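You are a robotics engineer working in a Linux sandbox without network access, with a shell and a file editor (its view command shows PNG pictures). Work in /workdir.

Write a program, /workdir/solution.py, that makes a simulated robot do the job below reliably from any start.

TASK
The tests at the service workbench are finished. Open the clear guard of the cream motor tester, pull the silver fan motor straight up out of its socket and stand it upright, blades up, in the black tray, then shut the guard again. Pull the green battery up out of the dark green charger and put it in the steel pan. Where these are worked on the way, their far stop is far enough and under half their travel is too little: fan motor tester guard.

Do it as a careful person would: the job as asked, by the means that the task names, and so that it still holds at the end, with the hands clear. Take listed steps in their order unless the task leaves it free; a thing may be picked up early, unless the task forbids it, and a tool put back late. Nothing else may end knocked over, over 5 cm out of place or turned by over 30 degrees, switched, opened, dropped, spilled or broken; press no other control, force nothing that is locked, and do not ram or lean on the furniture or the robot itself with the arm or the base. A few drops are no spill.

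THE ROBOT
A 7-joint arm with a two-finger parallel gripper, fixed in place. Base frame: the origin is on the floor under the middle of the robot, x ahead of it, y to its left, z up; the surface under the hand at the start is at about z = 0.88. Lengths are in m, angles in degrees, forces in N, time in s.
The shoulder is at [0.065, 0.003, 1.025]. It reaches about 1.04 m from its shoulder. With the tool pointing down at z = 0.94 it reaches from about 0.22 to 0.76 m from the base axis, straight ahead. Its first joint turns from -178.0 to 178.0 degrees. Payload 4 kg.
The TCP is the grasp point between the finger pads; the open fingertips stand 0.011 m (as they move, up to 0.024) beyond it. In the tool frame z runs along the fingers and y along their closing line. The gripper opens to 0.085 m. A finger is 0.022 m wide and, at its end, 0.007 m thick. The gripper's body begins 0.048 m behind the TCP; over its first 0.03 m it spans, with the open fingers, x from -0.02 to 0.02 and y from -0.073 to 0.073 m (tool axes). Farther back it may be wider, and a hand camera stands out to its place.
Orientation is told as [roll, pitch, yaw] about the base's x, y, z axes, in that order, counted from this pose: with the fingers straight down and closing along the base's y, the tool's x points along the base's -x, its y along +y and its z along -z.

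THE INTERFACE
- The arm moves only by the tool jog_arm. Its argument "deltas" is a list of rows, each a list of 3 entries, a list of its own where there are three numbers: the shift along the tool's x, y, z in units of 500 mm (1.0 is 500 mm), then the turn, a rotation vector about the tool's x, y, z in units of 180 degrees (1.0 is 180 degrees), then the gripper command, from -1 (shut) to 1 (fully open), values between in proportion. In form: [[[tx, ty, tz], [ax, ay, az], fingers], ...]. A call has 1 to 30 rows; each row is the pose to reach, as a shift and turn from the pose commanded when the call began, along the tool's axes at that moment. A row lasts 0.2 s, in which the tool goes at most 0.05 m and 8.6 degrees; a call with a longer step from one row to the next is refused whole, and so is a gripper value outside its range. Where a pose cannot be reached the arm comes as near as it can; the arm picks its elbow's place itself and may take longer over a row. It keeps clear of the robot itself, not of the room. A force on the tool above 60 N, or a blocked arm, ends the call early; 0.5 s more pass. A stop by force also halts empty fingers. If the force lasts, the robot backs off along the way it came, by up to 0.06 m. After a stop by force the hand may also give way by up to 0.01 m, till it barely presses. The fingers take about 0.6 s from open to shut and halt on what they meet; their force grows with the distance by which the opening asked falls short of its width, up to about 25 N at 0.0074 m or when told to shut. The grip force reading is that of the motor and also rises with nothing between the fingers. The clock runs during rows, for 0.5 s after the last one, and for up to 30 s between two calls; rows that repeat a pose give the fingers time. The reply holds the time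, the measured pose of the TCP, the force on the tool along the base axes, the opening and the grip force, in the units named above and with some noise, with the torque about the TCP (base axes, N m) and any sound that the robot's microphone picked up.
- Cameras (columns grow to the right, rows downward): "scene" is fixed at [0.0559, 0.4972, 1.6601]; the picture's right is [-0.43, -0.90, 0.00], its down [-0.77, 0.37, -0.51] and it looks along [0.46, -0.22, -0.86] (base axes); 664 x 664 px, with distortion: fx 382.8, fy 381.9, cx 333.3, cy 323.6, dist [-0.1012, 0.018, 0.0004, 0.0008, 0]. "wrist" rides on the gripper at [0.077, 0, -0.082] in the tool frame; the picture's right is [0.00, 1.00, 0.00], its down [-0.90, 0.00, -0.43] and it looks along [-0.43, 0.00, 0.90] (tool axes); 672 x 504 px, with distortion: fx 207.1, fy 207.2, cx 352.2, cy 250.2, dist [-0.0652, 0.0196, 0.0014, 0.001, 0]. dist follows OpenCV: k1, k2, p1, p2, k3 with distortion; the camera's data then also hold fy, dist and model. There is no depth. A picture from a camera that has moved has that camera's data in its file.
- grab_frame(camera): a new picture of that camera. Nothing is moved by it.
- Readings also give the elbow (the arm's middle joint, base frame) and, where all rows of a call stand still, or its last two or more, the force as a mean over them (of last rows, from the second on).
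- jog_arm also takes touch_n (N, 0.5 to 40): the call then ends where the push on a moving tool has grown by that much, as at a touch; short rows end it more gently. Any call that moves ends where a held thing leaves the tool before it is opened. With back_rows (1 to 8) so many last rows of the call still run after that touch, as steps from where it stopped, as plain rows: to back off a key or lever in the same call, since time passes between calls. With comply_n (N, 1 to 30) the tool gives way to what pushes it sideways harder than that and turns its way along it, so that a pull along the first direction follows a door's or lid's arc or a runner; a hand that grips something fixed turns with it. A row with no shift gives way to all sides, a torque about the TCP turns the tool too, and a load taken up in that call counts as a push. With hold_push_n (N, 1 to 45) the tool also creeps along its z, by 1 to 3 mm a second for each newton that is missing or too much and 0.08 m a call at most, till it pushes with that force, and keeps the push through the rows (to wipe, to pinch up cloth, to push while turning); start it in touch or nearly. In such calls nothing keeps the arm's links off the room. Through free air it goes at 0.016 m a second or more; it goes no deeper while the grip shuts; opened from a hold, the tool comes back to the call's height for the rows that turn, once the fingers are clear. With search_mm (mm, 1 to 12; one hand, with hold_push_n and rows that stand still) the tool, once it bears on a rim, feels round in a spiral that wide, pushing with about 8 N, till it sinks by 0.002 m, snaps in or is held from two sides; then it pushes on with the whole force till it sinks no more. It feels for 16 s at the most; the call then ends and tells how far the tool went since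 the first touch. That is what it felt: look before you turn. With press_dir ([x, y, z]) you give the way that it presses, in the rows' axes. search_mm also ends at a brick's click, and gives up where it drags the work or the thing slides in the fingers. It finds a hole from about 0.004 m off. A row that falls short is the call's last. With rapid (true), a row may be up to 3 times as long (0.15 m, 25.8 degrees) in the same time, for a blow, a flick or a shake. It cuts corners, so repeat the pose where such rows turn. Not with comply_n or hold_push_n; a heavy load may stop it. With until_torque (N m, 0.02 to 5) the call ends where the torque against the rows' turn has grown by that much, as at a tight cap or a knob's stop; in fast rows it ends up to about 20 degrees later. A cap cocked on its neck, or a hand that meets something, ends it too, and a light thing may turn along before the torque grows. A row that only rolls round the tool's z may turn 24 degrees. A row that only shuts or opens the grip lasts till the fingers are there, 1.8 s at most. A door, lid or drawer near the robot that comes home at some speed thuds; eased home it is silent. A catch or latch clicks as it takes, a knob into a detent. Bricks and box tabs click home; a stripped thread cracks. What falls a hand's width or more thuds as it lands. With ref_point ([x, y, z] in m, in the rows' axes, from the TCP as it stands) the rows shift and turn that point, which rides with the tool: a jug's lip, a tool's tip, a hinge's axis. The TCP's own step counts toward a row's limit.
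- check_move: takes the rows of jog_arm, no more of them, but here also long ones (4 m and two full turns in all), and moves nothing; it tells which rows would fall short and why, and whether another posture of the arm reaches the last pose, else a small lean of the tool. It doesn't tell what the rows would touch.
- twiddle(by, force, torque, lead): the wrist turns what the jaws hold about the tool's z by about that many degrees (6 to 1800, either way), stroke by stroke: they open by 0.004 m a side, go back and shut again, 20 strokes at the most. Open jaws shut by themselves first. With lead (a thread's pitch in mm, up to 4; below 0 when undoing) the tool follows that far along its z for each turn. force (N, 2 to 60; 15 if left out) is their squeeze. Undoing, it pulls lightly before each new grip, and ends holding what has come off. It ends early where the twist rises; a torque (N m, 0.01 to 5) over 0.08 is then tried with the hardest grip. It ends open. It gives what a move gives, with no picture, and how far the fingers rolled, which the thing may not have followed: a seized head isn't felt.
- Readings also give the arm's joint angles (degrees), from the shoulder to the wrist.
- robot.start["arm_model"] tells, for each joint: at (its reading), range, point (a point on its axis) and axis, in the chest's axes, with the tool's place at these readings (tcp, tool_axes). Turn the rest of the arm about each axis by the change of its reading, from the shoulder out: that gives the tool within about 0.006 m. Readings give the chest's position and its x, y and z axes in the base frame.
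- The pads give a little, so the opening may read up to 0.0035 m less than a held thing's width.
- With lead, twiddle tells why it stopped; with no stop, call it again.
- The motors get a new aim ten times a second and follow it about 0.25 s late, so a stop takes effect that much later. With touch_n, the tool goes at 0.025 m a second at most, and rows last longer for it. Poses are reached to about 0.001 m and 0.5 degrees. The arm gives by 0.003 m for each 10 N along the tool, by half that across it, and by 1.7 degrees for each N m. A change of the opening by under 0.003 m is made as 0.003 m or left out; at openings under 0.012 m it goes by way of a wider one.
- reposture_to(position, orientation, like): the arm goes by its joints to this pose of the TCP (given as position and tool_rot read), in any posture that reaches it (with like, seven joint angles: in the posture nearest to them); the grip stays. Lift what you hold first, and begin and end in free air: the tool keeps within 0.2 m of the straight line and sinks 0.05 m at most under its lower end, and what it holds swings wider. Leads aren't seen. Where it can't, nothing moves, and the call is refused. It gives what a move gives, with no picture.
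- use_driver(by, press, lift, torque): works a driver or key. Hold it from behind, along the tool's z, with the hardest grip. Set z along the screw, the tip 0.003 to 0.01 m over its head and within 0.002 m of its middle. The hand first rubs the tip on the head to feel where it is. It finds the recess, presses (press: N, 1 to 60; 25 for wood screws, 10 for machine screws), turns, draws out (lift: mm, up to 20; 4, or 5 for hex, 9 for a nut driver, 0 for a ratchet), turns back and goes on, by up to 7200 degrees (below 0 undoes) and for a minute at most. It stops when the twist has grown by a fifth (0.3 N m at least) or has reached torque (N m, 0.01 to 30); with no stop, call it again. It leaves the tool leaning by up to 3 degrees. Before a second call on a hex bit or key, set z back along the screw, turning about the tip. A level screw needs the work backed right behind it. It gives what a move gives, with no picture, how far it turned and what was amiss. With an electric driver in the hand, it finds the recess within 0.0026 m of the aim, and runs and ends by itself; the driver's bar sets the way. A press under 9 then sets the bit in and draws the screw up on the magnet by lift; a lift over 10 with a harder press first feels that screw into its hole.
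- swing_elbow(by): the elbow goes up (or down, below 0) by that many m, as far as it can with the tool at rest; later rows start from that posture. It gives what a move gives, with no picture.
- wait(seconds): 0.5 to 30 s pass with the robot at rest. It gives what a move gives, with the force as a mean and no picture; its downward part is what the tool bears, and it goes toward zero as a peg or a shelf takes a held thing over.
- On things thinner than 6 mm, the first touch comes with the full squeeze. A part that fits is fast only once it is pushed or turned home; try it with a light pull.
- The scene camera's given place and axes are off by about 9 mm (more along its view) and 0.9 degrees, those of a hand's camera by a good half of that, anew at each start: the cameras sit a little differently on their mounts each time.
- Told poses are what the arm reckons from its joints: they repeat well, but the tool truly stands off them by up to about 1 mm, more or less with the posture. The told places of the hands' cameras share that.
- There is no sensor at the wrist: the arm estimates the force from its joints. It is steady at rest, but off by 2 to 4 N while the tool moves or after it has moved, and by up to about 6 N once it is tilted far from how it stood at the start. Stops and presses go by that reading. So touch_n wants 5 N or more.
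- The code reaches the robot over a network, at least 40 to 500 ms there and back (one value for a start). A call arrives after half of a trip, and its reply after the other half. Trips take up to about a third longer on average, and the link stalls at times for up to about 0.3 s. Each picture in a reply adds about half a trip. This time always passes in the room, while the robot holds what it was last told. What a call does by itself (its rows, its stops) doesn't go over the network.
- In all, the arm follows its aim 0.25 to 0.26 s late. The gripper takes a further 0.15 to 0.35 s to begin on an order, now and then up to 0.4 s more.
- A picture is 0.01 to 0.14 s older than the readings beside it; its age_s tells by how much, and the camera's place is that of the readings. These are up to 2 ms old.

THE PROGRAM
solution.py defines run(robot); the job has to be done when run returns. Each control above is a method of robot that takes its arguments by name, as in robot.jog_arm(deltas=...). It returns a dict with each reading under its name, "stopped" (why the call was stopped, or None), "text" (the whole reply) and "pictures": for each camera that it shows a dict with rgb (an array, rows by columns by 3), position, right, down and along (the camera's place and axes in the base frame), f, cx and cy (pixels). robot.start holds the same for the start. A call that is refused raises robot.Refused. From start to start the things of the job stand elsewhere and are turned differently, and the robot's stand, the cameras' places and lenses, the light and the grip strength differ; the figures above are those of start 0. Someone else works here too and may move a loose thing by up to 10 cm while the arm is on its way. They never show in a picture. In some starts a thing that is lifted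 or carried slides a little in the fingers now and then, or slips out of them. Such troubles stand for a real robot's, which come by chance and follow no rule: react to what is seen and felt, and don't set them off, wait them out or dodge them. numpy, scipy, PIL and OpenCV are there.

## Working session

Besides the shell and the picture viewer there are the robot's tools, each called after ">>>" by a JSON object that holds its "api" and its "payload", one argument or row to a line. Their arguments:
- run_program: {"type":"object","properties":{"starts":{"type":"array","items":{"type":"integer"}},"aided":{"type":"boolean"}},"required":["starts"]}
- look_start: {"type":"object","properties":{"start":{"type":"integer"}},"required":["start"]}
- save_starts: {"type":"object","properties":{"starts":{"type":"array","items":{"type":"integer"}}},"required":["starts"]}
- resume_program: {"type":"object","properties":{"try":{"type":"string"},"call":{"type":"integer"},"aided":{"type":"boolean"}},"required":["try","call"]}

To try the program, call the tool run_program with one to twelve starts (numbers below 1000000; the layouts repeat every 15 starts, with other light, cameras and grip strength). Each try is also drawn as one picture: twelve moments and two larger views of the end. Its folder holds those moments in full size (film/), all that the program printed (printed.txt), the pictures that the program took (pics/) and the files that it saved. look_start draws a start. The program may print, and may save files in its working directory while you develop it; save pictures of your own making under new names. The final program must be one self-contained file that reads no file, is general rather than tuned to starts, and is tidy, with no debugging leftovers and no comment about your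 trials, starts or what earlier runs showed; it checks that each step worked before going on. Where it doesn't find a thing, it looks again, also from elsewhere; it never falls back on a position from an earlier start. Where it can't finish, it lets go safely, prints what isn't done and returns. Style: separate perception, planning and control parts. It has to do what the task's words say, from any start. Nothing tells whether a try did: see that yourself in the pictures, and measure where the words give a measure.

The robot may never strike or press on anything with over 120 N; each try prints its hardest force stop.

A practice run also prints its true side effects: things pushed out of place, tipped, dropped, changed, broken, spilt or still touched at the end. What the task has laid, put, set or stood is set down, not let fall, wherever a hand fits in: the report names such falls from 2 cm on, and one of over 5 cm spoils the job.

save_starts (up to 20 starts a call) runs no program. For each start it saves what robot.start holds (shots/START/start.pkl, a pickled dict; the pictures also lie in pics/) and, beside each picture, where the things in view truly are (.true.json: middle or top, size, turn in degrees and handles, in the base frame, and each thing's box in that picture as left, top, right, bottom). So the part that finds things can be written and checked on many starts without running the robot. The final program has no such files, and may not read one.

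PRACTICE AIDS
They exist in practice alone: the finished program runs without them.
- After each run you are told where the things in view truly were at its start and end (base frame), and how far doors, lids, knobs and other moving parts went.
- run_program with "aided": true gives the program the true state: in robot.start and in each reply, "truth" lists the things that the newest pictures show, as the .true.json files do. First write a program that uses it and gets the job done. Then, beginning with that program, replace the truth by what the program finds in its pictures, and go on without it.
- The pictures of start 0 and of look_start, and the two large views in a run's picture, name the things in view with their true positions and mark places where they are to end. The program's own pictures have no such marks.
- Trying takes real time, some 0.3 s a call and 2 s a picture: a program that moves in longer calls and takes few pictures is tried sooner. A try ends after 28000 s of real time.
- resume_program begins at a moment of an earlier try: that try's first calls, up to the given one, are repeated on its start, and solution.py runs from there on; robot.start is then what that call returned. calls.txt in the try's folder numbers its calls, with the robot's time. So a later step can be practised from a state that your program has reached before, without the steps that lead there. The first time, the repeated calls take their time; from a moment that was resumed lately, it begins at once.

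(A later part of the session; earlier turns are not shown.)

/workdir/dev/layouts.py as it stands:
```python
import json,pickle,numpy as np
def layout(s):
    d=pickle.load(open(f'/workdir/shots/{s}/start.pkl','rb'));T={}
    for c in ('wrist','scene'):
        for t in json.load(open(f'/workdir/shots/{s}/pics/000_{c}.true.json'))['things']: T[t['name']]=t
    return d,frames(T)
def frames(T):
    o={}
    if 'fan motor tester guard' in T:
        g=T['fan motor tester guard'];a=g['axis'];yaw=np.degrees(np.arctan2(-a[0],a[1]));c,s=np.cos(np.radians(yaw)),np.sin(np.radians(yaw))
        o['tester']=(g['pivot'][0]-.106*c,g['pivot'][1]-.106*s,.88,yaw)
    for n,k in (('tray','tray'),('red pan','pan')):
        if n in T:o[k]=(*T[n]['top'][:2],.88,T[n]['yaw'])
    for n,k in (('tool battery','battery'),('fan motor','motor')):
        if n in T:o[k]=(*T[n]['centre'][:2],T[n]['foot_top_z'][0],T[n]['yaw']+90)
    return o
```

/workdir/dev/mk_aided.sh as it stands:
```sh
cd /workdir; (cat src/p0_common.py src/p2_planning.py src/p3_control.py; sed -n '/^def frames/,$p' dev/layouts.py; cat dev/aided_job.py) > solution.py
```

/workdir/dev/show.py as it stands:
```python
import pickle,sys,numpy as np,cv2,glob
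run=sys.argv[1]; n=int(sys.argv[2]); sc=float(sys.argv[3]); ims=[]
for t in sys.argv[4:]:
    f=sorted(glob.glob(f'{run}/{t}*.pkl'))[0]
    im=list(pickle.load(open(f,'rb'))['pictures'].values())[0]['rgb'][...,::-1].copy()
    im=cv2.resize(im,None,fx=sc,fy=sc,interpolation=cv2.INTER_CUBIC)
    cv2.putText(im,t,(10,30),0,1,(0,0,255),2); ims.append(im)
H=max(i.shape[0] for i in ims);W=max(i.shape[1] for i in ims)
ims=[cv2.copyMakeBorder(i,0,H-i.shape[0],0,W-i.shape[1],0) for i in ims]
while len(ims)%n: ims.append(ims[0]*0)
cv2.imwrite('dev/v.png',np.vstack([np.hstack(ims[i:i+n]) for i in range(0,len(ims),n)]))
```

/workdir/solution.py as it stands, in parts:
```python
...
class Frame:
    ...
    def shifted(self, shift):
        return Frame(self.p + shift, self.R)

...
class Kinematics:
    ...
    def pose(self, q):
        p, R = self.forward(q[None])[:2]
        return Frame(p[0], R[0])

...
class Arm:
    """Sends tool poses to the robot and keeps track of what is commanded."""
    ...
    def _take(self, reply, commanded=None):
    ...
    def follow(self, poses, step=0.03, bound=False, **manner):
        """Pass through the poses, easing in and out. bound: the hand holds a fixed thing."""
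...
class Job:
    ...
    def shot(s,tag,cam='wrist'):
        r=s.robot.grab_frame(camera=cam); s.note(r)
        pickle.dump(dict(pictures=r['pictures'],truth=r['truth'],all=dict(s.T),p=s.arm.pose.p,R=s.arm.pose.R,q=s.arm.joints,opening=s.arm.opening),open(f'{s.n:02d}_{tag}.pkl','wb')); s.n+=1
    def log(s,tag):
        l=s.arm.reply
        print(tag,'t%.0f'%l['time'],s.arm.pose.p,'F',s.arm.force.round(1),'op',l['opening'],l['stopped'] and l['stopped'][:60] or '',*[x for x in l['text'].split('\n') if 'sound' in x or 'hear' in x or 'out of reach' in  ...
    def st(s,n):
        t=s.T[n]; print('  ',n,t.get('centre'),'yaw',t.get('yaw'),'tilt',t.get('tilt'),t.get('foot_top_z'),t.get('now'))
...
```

>>> {"api": "run_program", "payload": {
  "starts": [0],
  "aided": true
}}

```text
start 0: the program ran to its end; ended at 88 s after 41 calls; force stops 0; side effects: motor rotor is still touched; picture: runs/009_start0/film.png
truly, at the start (base frame, m): fan motor tester guard middle [0.57, 0.51, 1.0], turned to -0.0 degrees (shut 0.0, open 95.0); fan motor middle [0.575, 0.51, 0.959], turned -90.0 degrees; tray top [0.29, 0.352, 0.884], turned -90.0 degrees; tool battery middle [0.7, 0.155, 0.94], turned -90.0 degrees; red pan top [0.303, 0.131, 0.884], turned -94.0 degrees; drip pan middle [0.303, 0.131, 0.907], turned -94.0 degrees; temperature logger middle [0.315, -0.118, 0.891], turned -87.0 degrees; temperature logger middle [0.315, -0.178, 0.891], turned -87.0 degrees; battery charger power switch middle [0.655, 0.005, 0.921], turned to -7.0 degrees (shut -7.0, open 7.0); temperature logger middle [0.315, -0.238, 0.891], turned -85.0 degrees; deli tray middle [0.29, 0.352, 0.9], turned -90.0 degrees; fan motor tester power switch middle [0.405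, 0.41, 0.936], turned to -7.0 degrees (shut -7.0, open 7.0); temperature logger middle [0.315, -0.298, 0.891], turned -92.0 degrees; logger reader read key middle [0.485, -0.315, 0.924], slid to -0.0 (shut 0.0, open 0.003)
truly, at the end (base frame, m): fan motor tester guard middle [0.709, 0.51, 1.09], turned to 94.2 degrees (shut 0.0, open 95.0); fan motor middle [0.554, 0.496, 0.971], turned -37.0 degrees; tool battery middle [0.7, 0.155, 0.94], turned -90.0 degrees; red pan top [0.303, 0.131, 0.884], turned -94.0 degrees; fan motor blades middle [0.556, 0.498, 1.008], turned to -26.5 degrees (shut 0.0, open 360.0); fan motor tester power switch middle [0.405, 0.41, 0.936], turned to -7.0 degrees (shut -7.0, open 7.0); deli tray middle [0.29, 0.352, 0.9], turned -90.0 degrees; motor capacitor middle [0.715, 0.696, 0.92], turned -88.0 degrees; motor capacitor middle [0.712, 0.747, 0.92], turned -85.0 degrees; flaring tool screw middle [0.345, 0.83, 1.023], turned to 0.0 degrees (shut 0.0, open 720.0); filter drier middle [0.813, 0.65, 0.904], turned -86.0 degrees; drip pan middle [0.303, 0.131, 0.907], turned -94.0 degrees; motor capacitor middle [0.717, 0.804, 0.92], turned -88.0 degrees; filter drier middle [0.818, 0.72, 0.904], turned -96.0 degrees; motor capacitor middle [0.717, 0.848, 0.92], turned -97.0 degrees
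truly, parts that move: fan motor tester guard turns from 0 (shut) to 95 (open) degrees: -0 at the start, -0 to 95 on the way, 94.2 at the end; battery charger power switch turns from -7 (shut) to 7 (open) degrees: -7 at the start, -7 to -7 on the way, -7 at the end; fan motor tester power switch turns from -7 (shut) to 7 (open) degrees: -7 at the start, -7 to -7 on the way, -7 at the end; logger reader read key slides from 0 (shut) to 3 (open) mm: -0 at the start, -0 to -0 on the way, -0 at the end; fan motor tester test key slides from 0 (shut) to 3 (open) mm: -0 at the start, -0 to -0 on the way, -0 at the end; fan motor blades turns from 0 (shut) to 360 (open) degrees: 0 at the start, -26.5 to 0 on the way, -26.5 at the end; flaring tool screw turns from 0 (shut) to 720 (open) degrees: 0 at the start, 0 to 0 on the way, 0 at the end
guard end True t43 [0.714 0.509 1.221] F [-6.5  0.4 -3.8] op 0.0115 
   fan motor tester guard [0.71, 0.51, 1.089] yaw None tilt None None 95.0
lift t83 [0.544 0.51  1.003] F [-2.2  1.5 -6.9] op 0.074 
   fan motor [0.586, 0.511, 0.973] yaw -90.0 tilt 13 [0.936, 1.009] None
FAILED carry t87 [0.484 0.474 1.003] F [-0.3 -1.3 -5.4] op 0.0 stopped in row 5: the held thing left the tool; the commande
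UNFINISHED carry
   fan motor [0.554, 0.496, 0.971] yaw -37.0 tilt 4 [0.939, 1.004] None
   tool battery [0.7, 0.155, 0.94] yaw -90.0 tilt 0 [0.915, 0.965] None
```

```bash
cd /workdir && ls runs/009_start0; cat runs/009_start0/calls.txt | cut -c1-200 | tail -22; python dev/show.py runs/009_start0 3 0.9 10 11 12 13 14 15
```

```text
00_look_tester.pkl
01_look_s.pkl
02_look_tester.pkl
03_look_s.pkl
04_handle.pkl
05_guard.pkl
06_guard_s.pkl
07_look_tray.pkl
08_look_s.pkl
09_motor_hi.pkl
10_motor_pre.pkl
11_motor_at.pkl
12_motor_grip.pkl
13_motor_up.pkl
14_motor_up_s.pkl
15_fail.pkl
16_fail_s.pkl
calls.txt
film
film.png
pics
printed.txt
solution.py
20 50.0 s grab_frame
21 50.7 s grab_frame
22 54.6 s reposture_to
23 55.0 s grab_frame
24 55.7 s grab_frame
25 61.4 s reposture_to
26 66.4 s reposture_to
27 66.8 s grab_frame
28 69.1 s jog_arm
29 69.5 s grab_frame
30 71.4 s jog_arm
31 74.8 s jog_arm
32 75.3 s grab_frame
33 77.6 s jog_arm
34 78.0 s grab_frame
35 81.5 s jog_arm
36 83.0 s wait
37 83.4 s grab_frame
38 84.1 s grab_frame
39 86.6 s jog_arm
40 87.0 s grab_frame
41 87.7 s grab_frame
```

View /workdir/dev/v.png

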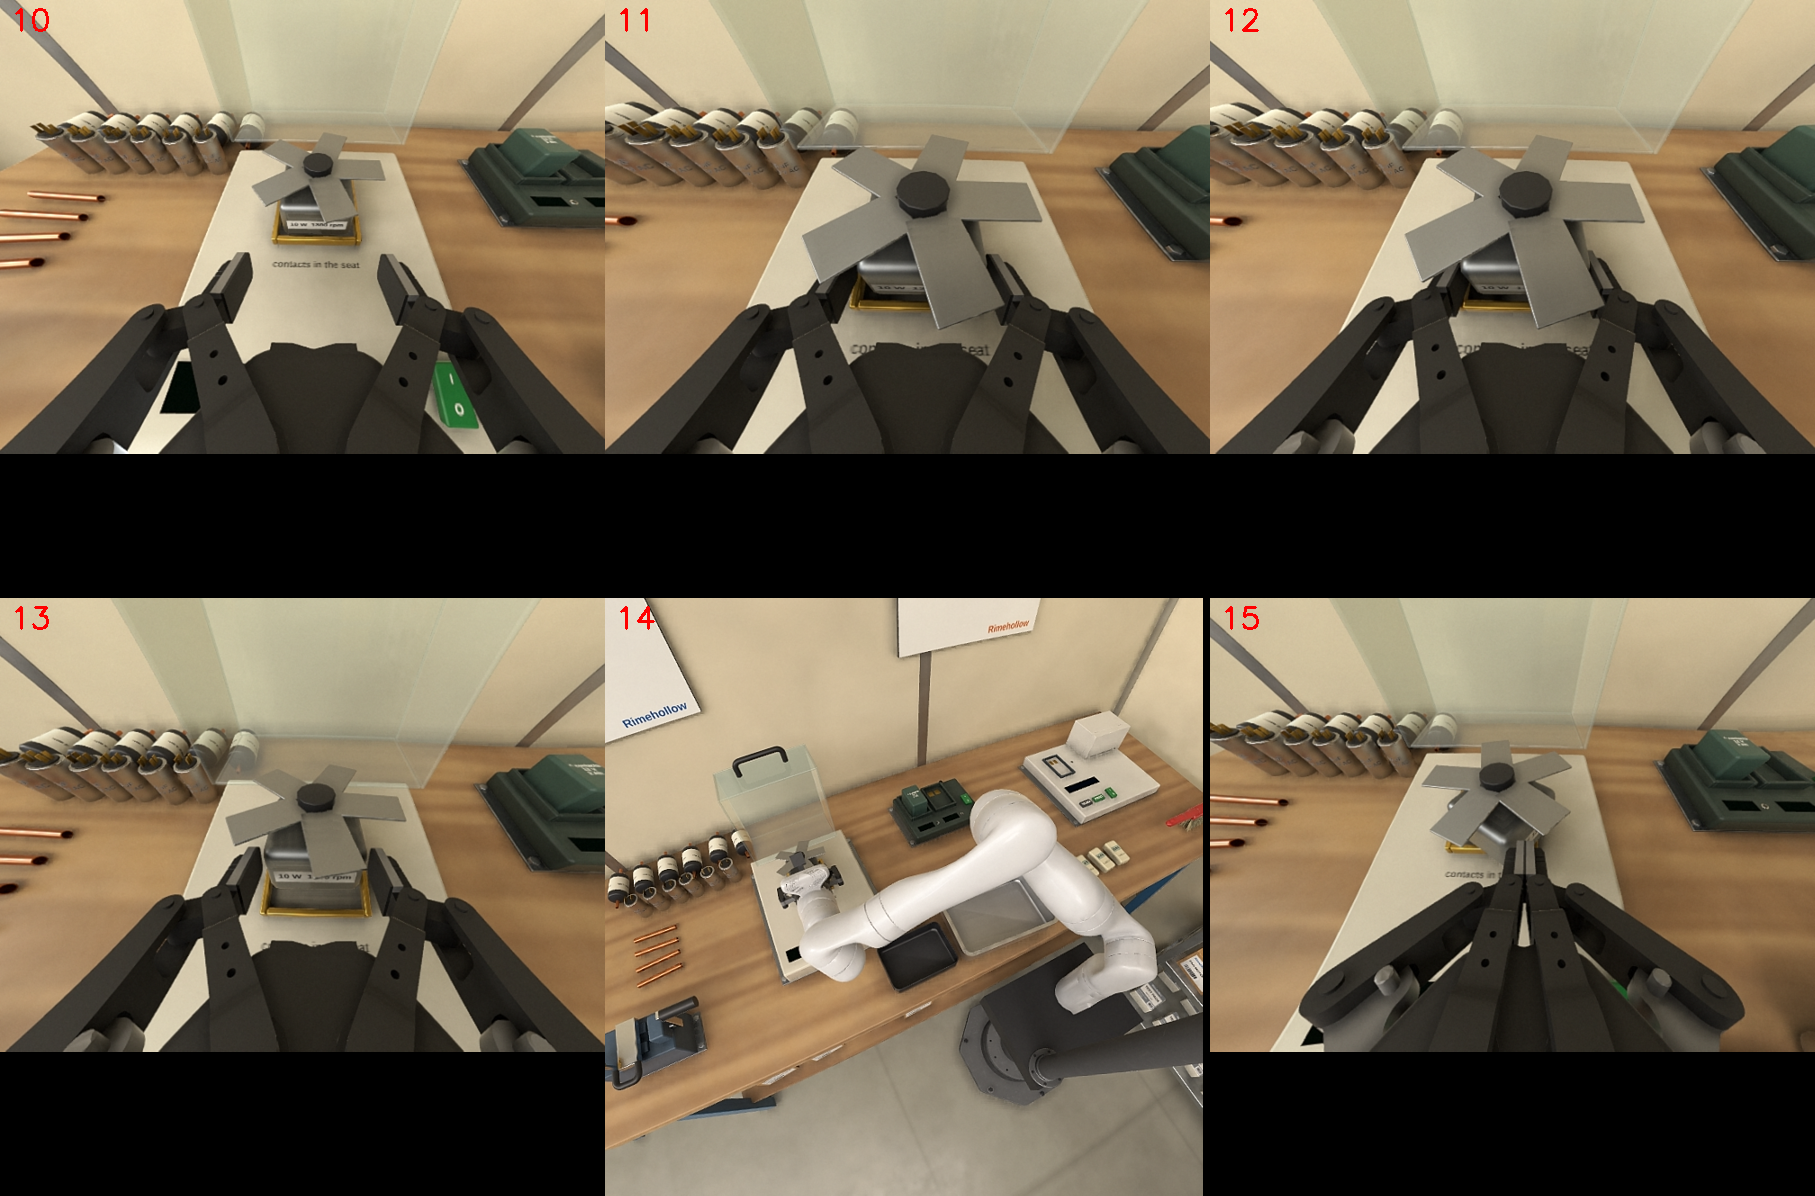

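```bash
cd /workdir && cat runs/008_start3/printed.txt | cut -c1-230 | head -40; cat > dev/x1.py <<'E'
def run(robot):
    j=Job(robot); A=j.arm; A.width=0
    g=A.commanded
    print(A.reply['grip_force'],A.reply['text'])
    for k in range(1,21):
        A.follow([g.shifted(.002*k*Z)],step=.004,bound=True); j.log('pull'); j.shot('x'); j.st('fan motor')
E
sh dev/mk_aided.sh; cat dev/x1.py >> solution.py
```

```text
move t 42.5 pos [0.475, 0.4303, 1.1998] err [0.0, 0.3, -0.2] rot [52.9, 15.7, -70.3] F [-1.7, -1.2, 2.0] T [-0.26, 0.22, 0.14] op 0.0853 gf 0.1 q [41.3, 7.9, -17.1, 93.9, 43.6, 34.6, 18.0]
move t 45.9 pos [0.4748, 0.461, 1.0489] err [-0.2, 1.0, -1.1] rot [-0.3, 60.1, 179.9] F [0.4, -1.1, 1.3] T [0.02, 0.49, 0.38] op 0.0853 gf 0.1 q [83.9, 32.6, 18.1, 92.8, 64.4, 51.9, -111.2]
STOPPED stopped in row 20: the force on the tool changed by as much as was ask
50 0.958 False [-0.0276  0.0011  0.958 ] [-0.4, -0.8, 0.4] [0.01, 0.42, 0.21] [70.2, 40.8, 14.6, 86.8, 56.9, 40.7, -102.1]
STOPPED stopped in row 21: the force on the tool changed by as much as was ask
55 0.958 False [-2.440e-02 -3.000e-04  9.582e-01] [-1.1, -0.1, 1.3] [-0.09, 0.27, 0.15] [74.2, 42.1, 19.3, 89.7, 63.4, 38.7, -111.0]
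STOPPED stopped in row 22: the force on the tool changed by as much as was ask
60 0.962 False [-2.160e-02  2.000e-04  9.618e-01] [-0.3, -2.7, 1.7] [0.0, 0.34, 0.46] [77.8, 44.1, 23.2, 91.2, 69.2, 39.0, -118.3]
STOPPED stopped in row 23: the force on the tool changed by as much as was ask
60 0.958 False [-2.100e-02  3.000e-04  9.574e-01] [-0.5, -2.1, 0.6] [0.05, 0.29, 0.33] [78.5, 44.6, 24.2, 92.1, 71.1, 37.9, -121.3]
STOPPED stopped in row 25: the force on the tool changed by as much as was ask
65 0.962 False [-1.820e-02 -4.000e-04  9.618e-01] [-0.6, -2.8, 1.5] [-0.09, 0.62, 0.56] [81.4, 46.7, 27.5, 93.6, 76.9, 38.7, -129.1]
STOPPED stopped in row 24: the force on the tool changed by as much as was ask
65 0.958 False [-1.780e-02 -5.000e-04  9.577e-01] [-0.3, -2.7, 1.0] [0.07, 0.36, 0.48] [81.3, 47.2, 27.4, 93.7, 77.5, 38.7, -130.0]
STOPPED stopped in row 26: the force on the tool changed by as much as was ask
70 0.962 False [-1.560e-02  4.000e-04  9.624e-01] [-0.6, -1.8, 1.9] [-0.01, 0.66, 0.24] [83.5, 49.7, 29.6, 94.2, 81.8, 41.1, -136.4]
STOPPED stopped in row 24: the force on the tool changed by as much as was ask
60 0.958 False [-2.070e-02  9.000e-04  9.582e-01] [-0.2, -1.3, 0.9] [0.1, 0.42, 0.29] [77.9, 44.2, 23.5, 92.2, 71.5, 37.7, -121.2]
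move t 120.5 pos [0.5525, 0.4596, 0.9581] err [0.2, -1.3, -0.1] rot [0.3, 60.0, 179.7] F [0.1, -1.5, 1.6] T [-0.08, 0.4, 0.3] op 0.0853 gf 0.0 q [77.9, 44.5, 23.0, 91.4, 70.0, 39.3, -120.0]
grip t 122.3 pos [0.5513, 0.4607, 0.9587] err [-1.0, -0.2, 0.5] rot [-0.1, 60.0, 179.7] F [-2.0, 0.3, 3.1] T [0.02, 0.43, 0.67] op 0.0741 gf 33.7 q [78.1, 44.3, 23.1, 91.7, 70.3, 39.1, -120.4]
{'name': 'fan motor', 'centre': [0.58, 0.461, 0.959], 'size': [0.074, 0.074, 0.058], 'yaw': -90.0, 'tilt': 1, 'foot_top_z': [0.93, 0.989]}
move t 123.2 pos [0.5513, 0.4604, 0.9588] err [-1.0, -0.5, -1.4] rot [-0.1, 60.0, 179.6] F [-2.2, -0.3, -0.4] T [-0.1, 0.4, 0.67] op 0.0741 gf 33.8 q [78.1, 44.3, 23.2, 91.7, 70.4, 39.1, -120.4]
move t 124.0 pos [0.5514, 0.4601, 0.9592] err [-0.9, -0.8, -3.0] rot [0.0, 59.7, 179.6] F [-2.6, -1.8, -3.9] T [0.03, 0.52, 0.5] op 0.0741 gf 33.6 q [77.8, 44.1, 22.8, 91.5, 69.8, 39.3, -119.6]
move t 124.7 pos [0.5518, 0.4596, 0.9604] err [-0.5, -1.3, -3.8] rot [0.7, 59.4, -179.6] F [-3.0, -1.7, -6.4] T [-0.13, 0.73, 0.4] op 0.0741 gf 34.0 q [77.5, 43.8, 22.5, 91.4, 69.4, 39.3, -118.6]
move t 125.5 pos [0.5518, 0.4594, 0.9633] err [-0.5, -1.5, -2.9] rot [0.5, 59.4, -179.7] F [-3.0, -1.6, -6.8] T [-0.03, 0.85, 0.36] op 0.0741 gf 33.2 q [77.4, 43.5, 22.4, 91.3, 69.2, 39.4, -118.2]
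move t 126.2 pos [0.5519, 0.4599, 0.9651] err [-0.4, -1.0, -3.1] rot [0.5, 59.4, -179.8] F [-3.2, -1.7, -6.8] T [0.07, 0.66, 0.39] op 0.0741 gf 33.3 q [77.3, 43.4, 22.2, 91.1, 68.9, 39.7, -117.7]
move t 127.0 pos [0.5519, 0.4596, 0.9672] err [-0.4, -1.3, -3.0] rot [0.5, 59.4, -179.8] F [-2.9, -1.6, -6.4] T [0.04, 0.79, 0.41] op 0.0741 gf 34.1 q [77.3, 43.2, 22.2, 91.1, 68.8, 39.8, -117.4]
move t 127.7 pos [0.5521, 0.4595, 0.9685] err [-0.2, -1.4, -3.7] rot [0.5, 59.4, -179.8] F [-2.7, -1.2, -6.3] T [-0.04, 0.85, 0.4] op 0.0741 gf 33.8 q [77.2, 43.0, 22.1, 91.0, 68.7, 39.8, -117.1]
move t 128.5 pos [0.5533, 0.4599, 0.9728] err [1.0, -1.0, -1.4] rot [0.2, 59.7, 179.7] F [0.9, -1.2, -5.5] T [0.0, 0.67, 0.36] op 0.0741 gf 33.7 q [77.3, 42.9, 22.2, 90.7, 68.6, 40.2, -116.9]
move t 129.2 pos [0.5521, 0.4597, 0.9741] err [-0.2, -1.2, -2.1] rot [0.3, 59.7, 179.9] F [0.7, -1.8, -5.2] T [0.09, 0.9, 0.21] op 0.0741 gf 33.7 q [77.3, 42.7, 22.1, 90.7, 68.5, 40.3, -116.7]
move t 130.0 pos [0.5524, 0.4598, 0.9765] err [0.1, -1.1, -1.7] rot [0.3, 59.7, 179.8] F [0.8, -1.8, -5.0] T [0.11, 0.81, 0.29] op 0.0741 gf 33.9 q [77.3, 42.4, 22.1, 90.6, 68.3, 40.5, -116.3]
move t 131.1 pos [0.5525, 0.46, 1.0078] err [0.2, -0.9, -0.4] rot [0.5, 59.8, -179.9] F [0.0, -2.3, -5.4] T [0.01, 0.74, 0.43] op 0.0741 gf 33.4 q [76.6, 39.6, 20.8, 88.9, 65.9, 42.9, -110.9]
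{'name': 'fan motor', 'centre': [0.581, 0.46, 1.008], 'size': [0.074, 0.074, 0.058], 'yaw': -90.0, 'tilt': 1, 'foot_top_z': [0.978, 1.037]}
wait t 136.8 pos [0.5524, 0.4599, 1.0076] err [0.1, -1.0, -0.6] rot [0.5, 59.8, -179.9] F [0.0, -2.0, -5.7] T [0.0, 0.69, 0.41] op 0.0741 gf 34.3 q [76.6, 39.6, 20.8, 89.0, 65.9, 42.8, -111.0]
{'name': 'fan motor', 'centre': [0.581, 0.46, 1.008], 'size': [0.074, 0.074, 0.058], 'yaw': -90.0, 'tilt': 1, 'foot_top_z': [0.978, 1.037]}
```

>>> {"api": "resume_program", "payload": {
  "try": "009_start0",
  "call": 33,
  "aided": true
}}

```text
start 0: the program crashed; ended at 78 s after 0 calls; force stops 0; side effects: motor is still touched; picture: runs/010_start0/film.png
truly, at the start (base frame, m): fan motor tester guard middle [0.57, 0.51, 1.0], turned to -0.0 degrees (shut 0.0, open 95.0); fan motor middle [0.575, 0.51, 0.959], turned -90.0 degrees; tray top [0.29, 0.352, 0.884], turned -90.0 degrees; tool battery middle [0.7, 0.155, 0.94], turned -90.0 degrees; red pan top [0.303, 0.131, 0.884], turned -94.0 degrees; drip pan middle [0.303, 0.131, 0.907], turned -94.0 degrees; temperature logger middle [0.315, -0.118, 0.891], turned -87.0 degrees; temperature logger middle [0.315, -0.178, 0.891], turned -87.0 degrees; battery charger power switch middle [0.655, 0.005, 0.921], turned to -7.0 degrees (shut -7.0, open 7.0); temperature logger middle [0.315, -0.238, 0.891], turned -85.0 degrees; deli tray middle [0.29, 0.352, 0.9], turned -90.0 degrees; fan motor tester power switch middle [0.405, 0.41, 0.936], turned to -7.0 degrees (shut -7.0, open 7.0); temperature logger middle [0.315, -0.298, 0.891], turned -92.0 degrees; logger reader read key middle [0.485, -0.315, 0.924], slid to -0.0 (shut 0.0, open 0.003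)
truly, at the end (base frame, m): fan motor tester guard middle [0.71, 0.51, 1.089], turned to 95.0 degrees (shut 0.0, open 95.0); fan motor middle [0.575, 0.511, 0.959], turned -89.0 degrees; tray top [0.29, 0.352, 0.884], turned -90.0 degrees; tool battery middle [0.7, 0.155, 0.94], turned -90.0 degrees; red pan top [0.303, 0.131, 0.884], turned -94.0 degrees; fan motor blades middle [0.575, 0.511, 0.996], turned to -1.3 degrees (shut 0.0, open 360.0); motor capacitor middle [0.715, 0.696, 0.92], turned -88.0 degrees; motor capacitor middle [0.712, 0.747, 0.92], turned -85.0 degrees; deli tray middle [0.29, 0.352, 0.9], turned -90.0 degrees; filter drier middle [0.813, 0.65, 0.904], turned -86.0 degrees; motor capacitor middle [0.717, 0.804, 0.92], turned -88.0 degrees; filter drier middle [0.818, 0.72, 0.904], turned -96.0 degrees; flaring tool screw middle [0.345, 0.83, 1.023], turned to 0.0 degrees (shut 0.0, open 720.0); motor capacitor middle [0.717, 0.848, 0.92], turned -97.0 degrees; filter drier middle [0.814, 0.798, 0.904], turned -91.0 degrees; copper tube middle [0.555, 0.93, 0.886], turned -87.0 degrees
truly, parts that move: fan motor tester guard turns from 0 (shut) to 95 (open) degrees: -0 at the start, -0 to 95 on the way, 95 at the end; battery charger power switch turns from -7 (shut) to 7 (open) degrees: -7 at the start, -7 to -7 on the way, -7 at the end; fan motor tester power switch turns from -7 (shut) to 7 (open) degrees: -7 at the start, -7 to -7 on the way, -7 at the end; logger reader read key slides from 0 (shut) to 3 (open) mm: -0 at the start, -0 to -0 on the way, -0 at the end; fan motor tester test key slides from 0 (shut) to 3 (open) mm: -0 at the start, -0 to -0 on the way, -0 at the end; fan motor blades turns from 0 (shut) to 360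 (open) degrees: 0 at the start, -1.3 to 0 on the way, -1.3 at the end; flaring tool screw turns from 0 (shut) to 720 (open) degrees: 0 at the start, 0 to 0 on the way, 0 at the end
Traceback (most recent call last):
  File "solution.py", line 570, in run
    j=Job(robot); A=j.arm; A.width=0
  File "solution.py", line 474, in __init__
    s.robot=robot; s.arm=Arm(robot); s.planner=Planner(robot.start); s.T={}; s.F={}; s.n=0; s.angle=0
                                               ~~~~~~~^^^^^^^^^^^^^
  File "solution.py", line 216, in __init__
    self.scene_camera = np.array(start["pictures"]["scene"]["position"])
                                 ~~~~~~~~~~~~~~~~~^^^^^^^^^
KeyError: 'scene'
```

```bash
cd /workdir && python - <<'E'
s=open('dev/aided_job.py').read()
s=s.replace("        s.robot=robot; s.arm=Arm(robot);","        if 'scene' not in robot.start.get('pictures',{}): r=robot.grab_frame(camera='scene'); robot.start['pictures']=r['pictures']; robot.start['truth']=r['truth']\n        s.robot=robot; s.arm=Arm(robot);")
open('dev/aided_job.py','w').write(s)
E
sh dev/mk_aided.sh; cat dev/x1.py >> solution.py
```

```text
(no output)
```

>>> {"api": "resume_program", "payload": {
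  "try": "009_start0",
  "call": 33,
  "aided": true
}}

```text
start 0: the program ran to its end; ended at 120 s after 41 calls; force stops 0; side effects: motor is still touched; picture: runs/011_start0/film.png
truly, at the start (base frame, m): fan motor tester guard middle [0.57, 0.51, 1.0], turned to -0.0 degrees (shut 0.0, open 95.0); fan motor middle [0.575, 0.51, 0.959], turned -90.0 degrees; tray top [0.29, 0.352, 0.884], turned -90.0 degrees; tool battery middle [0.7, 0.155, 0.94], turned -90.0 degrees; red pan top [0.303, 0.131, 0.884], turned -94.0 degrees; drip pan middle [0.303, 0.131, 0.907], turned -94.0 degrees; temperature logger middle [0.315, -0.118, 0.891], turned -87.0 degrees; temperature logger middle [0.315, -0.178, 0.891], turned -87.0 degrees; battery charger power switch middle [0.655, 0.005, 0.921], turned to -7.0 degrees (shut -7.0, open 7.0); temperature logger middle [0.315, -0.238, 0.891], turned -85.0 degrees; deli tray middle [0.29, 0.352, 0.9], turned -90.0 degrees; fan motor tester power switch middle [0.405, 0.41, 0.936], turned to -7.0 degrees (shut -7.0, open 7.0); temperature logger middle [0.315, -0.298, 0.891], turned -92.0 degrees; logger reader read key middle [0.485, -0.315, 0.924], slid to -0.0 (shut 0.0, open 0.003)
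truly, at the end (base frame, m): fan motor tester guard middle [0.71, 0.51, 1.089], turned to 95.0 degrees (shut 0.0, open 95.0); fan motor middle [0.575, 0.511, 0.997], turned -89.0 degrees; tray top [0.29, 0.352, 0.884], turned -90.0 degrees; tool battery middle [0.7, 0.155, 0.94], turned -90.0 degrees; red pan top [0.303, 0.131, 0.884], turned -94.0 degrees; fan motor blades middle [0.575, 0.511, 1.034], turned to -1.2 degrees (shut 0.0, open 360.0); motor capacitor middle [0.715, 0.696, 0.92], turned -88.0 degrees; motor capacitor middle [0.712, 0.747, 0.92], turned -85.0 degrees; deli tray middle [0.29, 0.352, 0.9], turned -90.0 degrees; filter drier middle [0.813, 0.65, 0.904], turned -86.0 degrees; motor capacitor middle [0.717, 0.804, 0.92], turned -88.0 degrees; filter drier middle [0.818, 0.72, 0.904], turned -96.0 degrees; flaring tool screw middle [0.345, 0.83, 1.023], turned to 0.0 degrees (shut 0.0, open 720.0); motor capacitor middle [0.717, 0.848, 0.92], turned -97.0 degrees; filter drier middle [0.814, 0.798, 0.904], turned -91.0 degrees; copper tube middle [0.555, 0.93, 0.886], turned -87.0 degrees
truly, parts that move: fan motor tester guard turns from 0 (shut) to 95 (open) degrees: -0 at the start, -0 to 95 on the way, 95 at the end; battery charger power switch turns from -7 (shut) to 7 (open) degrees: -7 at the start, -7 to -7 on the way, -7 at the end; fan motor tester power switch turns from -7 (shut) to 7 (open) degrees: -7 at the start, -7 to -7 on the way, -7 at the end; logger reader read key slides from 0 (shut) to 3 (open) mm: -0 at the start, -0 to -0 on the way, -0 at the end; fan motor blades turns from 0 (shut) to 360 (open) degrees: -1.3 at the start, -1.3 to -1.2 on the way, -1.2 at the end; flaring tool screw turns from 0 (shut) to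 720 (open) degrees: 0 at the start, 0 to 0 on the way, 0 at the end
  1.7  -0.3 -12.2] op 0.074 
   fan motor [0.576, 0.511, 0.961] yaw -89.0 tilt 0 [0.932, 0.99] None
pull t84 [0.546 0.51  0.967] F [  0.9  -0.7 -12.9] op 0.074 
   fan motor [0.576, 0.511, 0.963] yaw -89.0 tilt 0 [0.934, 0.992] None
pull t86 [0.546 0.51  0.969] F [  1.4  -0.5 -13.3] op 0.074 
   fan motor [0.576, 0.511, 0.965] yaw -89.0 tilt 0 [0.936, 0.994] None
pull t88 [0.546 0.51  0.971] F [ -0.1  -1.  -13.6] op 0.074 
   fan motor [0.576, 0.511, 0.967] yaw -89.0 tilt 0 [0.938, 0.996] None
pull t90 [0.545 0.51  0.972] F [ -0.2  -1.1 -13.1] op 0.074 
   fan motor [0.575, 0.511, 0.969] yaw -89.0 tilt 0 [0.94, 0.999] None
pull t92 [0.545 0.51  0.975] F [  0.9  -1.1 -12.8] op 0.074 
   fan motor [0.575, 0.511, 0.971] yaw -89.0 tilt 0 [0.942, 1.001] None
pull t94 [0.546 0.51  0.976] F [  0.2  -1.1 -13.3] op 0.074 
   fan motor [0.576, 0.511, 0.972] yaw -89.0 tilt 0 [0.943, 1.002] None
pull t96 [0.545 0.51  0.979] F [ -0.4  -1.3 -12.7] op 0.074 
   fan motor [0.576, 0.511, 0.975] yaw -89.0 tilt 0 [0.946, 1.004] None
pull t98 [0.545 0.51  0.981] F [ -0.2  -1.8 -12.5] op 0.074 
   fan motor [0.575, 0.511, 0.977] yaw -89.0 tilt 0 [0.947, 1.006] None
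pull t100 [0.546 0.509 0.983] F [ -0.4  -0.9 -13.1] op 0.074 
   fan motor [0.575, 0.511, 0.979] yaw -89.0 tilt 0 [0.95, 1.008] None
pull t102 [0.546 0.51  0.984] F [ -0.1  -1.5 -13.3] op 0.074 
   fan motor [0.575, 0.512, 0.981] yaw -89.0 tilt 0 [0.951, 1.01] None
pull t104 [0.546 0.51  0.986] F [  0.5  -1.7 -13.6] op 0.074 
   fan motor [0.576, 0.512, 0.983] yaw -89.0 tilt 0 [0.954, 1.012] None
pull t106 [0.545 0.51  0.989] F [  0.6  -0.8 -13.4] op 0.074 
   fan motor [0.575, 0.511, 0.985] yaw -89.0 tilt 0 [0.956, 1.014] None
pull t108 [0.545 0.51  0.991] F [ -0.1  -1.2 -13.4] op 0.074 
   fan motor [0.575, 0.512, 0.987] yaw -89.0 tilt 0 [0.958, 1.016] None
pull t110 [0.545 0.51  0.992] F [  0.1  -1.  -13.7] op 0.074 
   fan motor [0.575, 0.511, 0.988] yaw -89.0 tilt 0 [0.959, 1.018] None
pull t112 [0.545 0.51  0.995] F [  0.5  -1.6 -13.1] op 0.074 
   fan motor [0.576, 0.511, 0.991] yaw -89.0 tilt 0 [0.962, 1.02] None
pull t114 [0.545 0.51  0.996] F [  0.3  -1.1 -12.1] op 0.074 
   fan motor [0.575, 0.511, 0.992] yaw -89.0 tilt 0 [0.963, 1.022] None
pull t117 [0.546 0.51  0.998] F [ -0.2  -0.8 -12. ] op 0.074 
   fan motor [0.576, 0.511, 0.994] yaw -89.0 tilt 0 [0.965, 1.024] None
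pull t119 [0.545 0.51  1.   ] F [ -0.2  -1.4 -12.2] op 0.074 
   fan motor [0.575, 0.511, 0.997] yaw -89.0 tilt 0 [0.967, 1.026] None
```

```bash
cd /workdir && tail -3 runs/011_start0/calls.txt; head -c 1500 runs/011_start0/printed.txt; cat > dev/x1.py <<'E'
def rel(j):
    j.shot('x'); t=j.T['fan motor']; print('   t%.1f'%j.arm.reply['time'],j.arm.pose.p,'rel',(np.array(t['centre'])-j.arm.pose.p)*1000,'tilt',t['tilt'],'F',j.arm.force.round(1),j.arm.opening,j.arm.reply['grip_force'])
def run(robot):
    j=Job(robot); A=j.arm; A.width=0
    g=A.commanded
    rel(j)
    for k in range(1,4):
        A.follow([g.shifted(.003*k*Z)],step=.004,bound=True); rel(j)
    A._take(robot.wait(seconds=5)); rel(j)
    g=A.commanded
    for k in range(1,8):
        A.follow([g.shifted(k*np.array([-.02,0,0]))],step=.02,bound=True); rel(j)
E
sh dev/mk_aided.sh; cat dev/x1.py >> solution.py
```

```text
72 117.0 s grab_frame
73 118.6 s jog_arm
74 119.0 s grab_frame
24.7 time: 77.6
position: [0.5448, 0.5098, 0.9627]
tool_rot: [0.0, 60.1, 179.9]
force: [1.9, -0.6, -5.5]
mean force: [1.79, -0.81, -5.47]
ft_torque: [0.39, -0.57, -0.32]
opening: 0.074
grip_force: 24.7
joint angles: [50.6, 51.2, -30.5, 80.5, 94.0, 72.1, -119.5]
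elbow: [0.2719, 0.248, 1.2911]
joints allow a turn about the tool's z of: [50.0, -290.0]
chest position: [-0.0001, -0.0, 1.0247]
chest axes: [[1.0, 0.0, 0.0], [0.0, 1.0, 0.0], [0.0, 0.0, 1.0]]
pull t80 [0.545 0.51  0.963] F [ 2.  -0.5 -8.9] op 0.074 
   fan motor [0.575, 0.511, 0.959] yaw -89.0 tilt 1 [0.93, 0.989] None
pull t82 [0.546 0.51  0.964] F [  1.7  -0.3 -12.2] op 0.074 
   fan motor [0.576, 0.511, 0.961] yaw -89.0 tilt 0 [0.932, 0.99] None
pull t84 [0.546 0.51  0.967] F [  0.9  -0.7 -12.9] op 0.074 
   fan motor [0.576, 0.511, 0.963] yaw -89.0 tilt 0 [0.934, 0.992] None
pull t86 [0.546 0.51  0.969] F [  1.4  -0.5 -13.3] op 0.074 
   fan motor [0.576, 0.511, 0.965] yaw -89.0 tilt 0 [0.936, 0.994] None
pull t88 [0.546 0.51  0.971] F [ -0.1  -1.  -13.6] op 0.074 
   fan motor [0.576, 0.511, 0.967] yaw -89.0 tilt 0 [0.938, 0.996] None
pull t90 [0.545 0.51  0.972] F [ -0.2  -1.1 -13.1] op 0.074 
   fan motor [0.575, 0.511, 0.969] yaw -89.0 tilt 0 [0.94, 0.999] None
pull t92 [0.545 0.51  0.975] F [  0.9  -1.1 -12.8] op 0.074 
   fan motor [0.575, 0.511, 0.971] yaw -89.0 tilt 0 [0.942, 1.001] None
pull t94 [0.546 0.51  0.976] F [  0.2  -1.1 -13.3] op 0.074 
   fan motor [0.576, 0.511, 0.972] yaw -89.0 tilt 0 [0.943,
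```

>>> {"api": "resume_program", "payload": {
  "try": "011_start0",
  "call": 74,
  "aided": true
}}

```text
start 0: the program ran to its end; ended at 149 s after 24 calls; force stops 0; side effects: motor is still touched; picture: runs/012_start0/film.png
truly, at the start (base frame, m): fan motor tester guard middle [0.57, 0.51, 1.0], turned to -0.0 degrees (shut 0.0, open 95.0); fan motor middle [0.575, 0.51, 0.959], turned -90.0 degrees; tray top [0.29, 0.352, 0.884], turned -90.0 degrees; tool battery middle [0.7, 0.155, 0.94], turned -90.0 degrees; red pan top [0.303, 0.131, 0.884], turned -94.0 degrees; drip pan middle [0.303, 0.131, 0.907], turned -94.0 degrees; temperature logger middle [0.315, -0.118, 0.891], turned -87.0 degrees; temperature logger middle [0.315, -0.178, 0.891], turned -87.0 degrees; battery charger power switch middle [0.655, 0.005, 0.921], turned to -7.0 degrees (shut -7.0, open 7.0); temperature logger middle [0.315, -0.238, 0.891], turned -85.0 degrees; deli tray middle [0.29, 0.352, 0.9], turned -90.0 degrees; fan motor tester power switch middle [0.405, 0.41, 0.936], turned to -7.0 degrees (shut -7.0, open 7.0); temperature logger middle [0.315, -0.298, 0.891], turned -92.0 degrees; logger reader read key middle [0.485, -0.315, 0.924], slid to -0.0 (shut 0.0, open 0.003)
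truly, at the end (base frame, m): fan motor tester guard middle [0.71, 0.51, 1.089], turned to 95.0 degrees (shut 0.0, open 95.0); fan motor middle [0.435, 0.512, 1.006], turned -89.0 degrees; tool battery middle [0.7, 0.155, 0.94], turned -90.0 degrees; fan motor blades middle [0.434, 0.511, 1.043], turned to -1.2 degrees (shut 0.0, open 360.0); fan motor tester power switch middle [0.405, 0.41, 0.936], turned to -7.0 degrees (shut -7.0, open 7.0); deli tray middle [0.29, 0.352, 0.9], turned -90.0 degrees; flaring tool screw middle [0.345, 0.83, 1.023], turned to 0.0 degrees (shut 0.0, open 720.0); motor capacitor middle [0.715, 0.696, 0.92], turned -88.0 degrees; motor capacitor middle [0.712, 0.747, 0.92], turned -85.0 degrees; drip pan middle [0.303, 0.131, 0.907], turned -94.0 degrees; motor capacitor middle [0.717, 0.804, 0.92], turned -88.0 degrees; filter drier middle [0.813, 0.65, 0.904], turned -86.0 degrees; flaring tool clamp middle [0.324, 0.95, 0.992], turned to -0.0 degrees (shut 0.0, open 110.0)
truly, parts that move: fan motor tester guard turns from 0 (shut) to 95 (open) degrees: -0 at the start, -0 to 95 on the way, 95 at the end; battery charger power switch turns from -7 (shut) to 7 (open) degrees: -7 at the start, -7 to -7 on the way, -7 at the end; fan motor tester power switch turns from -7 (shut) to 7 (open) degrees: -7 at the start, -7 to -7 on the way, -7 at the end; logger reader read key slides from 0 (shut) to 3 (open) mm: -0 at the start, -0 to -0 on the way, -0 at the end; fan motor blades turns from 0 (shut) to 360 (open) degrees: -1.3 at the start, -1.3 to -1.2 on the way, -1.2 at the end; flaring tool screw turns from 0 (shut) to 720 (open) degrees: 0 at the start, 0 to 0 on the way, 0 at the end; fan motor tester test key slides from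 0 (shut) to 3 (open) mm: -0 at the start, -0 to -0 on the way, -0 at the end; flaring tool clamp turns from 0 (shut) to 110 (open) degrees: -0 at the start, -0 to -0 on the way, -0 at the end
   t119.0 [0.545 0.51  1.   ] rel [30.1  1.  -3. ] tilt 0 F [ -0.2  -1.4 -12.1] 0.074 25.0
   t122.0 [0.545 0.51  1.003] rel [30.5  0.8 -3.6] tilt 0 F [  0.   -0.2 -12.5] 0.074 25.1
   t124.1 [0.546 0.51  1.006] rel [30.2  1.1 -3.6] tilt 0 F [  0.4  -0.5 -12. ] 0.074 25.2
   t126.1 [0.545 0.51  1.01 ] rel [30.   1.4 -3.5] tilt 0 F [  0.4  -0.6 -11.6] 0.074 25.0
   t132.8 [0.545 0.51  1.009] rel [30.   1.4 -3.1] tilt 0 F [  0.4  -0.5 -11.6] 0.074 24.9
   t135.0 [0.524 0.51  1.011] rel [30.9  0.9 -3.9] tilt 0 F [  0.    0.3 -13. ] 0.074 24.8
   t137.3 [0.505 0.51  1.011] rel [30.2  1.  -4.1] tilt 0 F [  0.5  -0.1 -12.4] 0.074 25.6
   t139.4 [0.485 0.51  1.01 ] rel [30.2  1.4 -3.4] tilt 0 F [  0.5  -1.  -11.9] 0.074 25.2
   t141.8 [0.465 0.51  1.011] rel [30.   1.4 -3.6] tilt 0 F [ -0.2  -0.3 -12.5] 0.074 24.8
   t143.9 [0.444 0.51  1.01 ] rel [31.   1.2 -3.3] tilt 0 F [  0.5   0.  -14. ] 0.074 24.4
   t146.1 [0.424 0.51  1.01 ] rel [30.5  0.5 -3.3] tilt 0 F [ -0.7   0.1 -11.8] 0.074 25.0
   t148.4 [0.404 0.51  1.01 ] rel [31.3  1.5 -2.9] tilt 0 F [  0.6  -0.3 -12.4] 0.074 25.1
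```

```bash
cd /workdir && sh dev/mk_aided.sh
```

```text
(no output)
```

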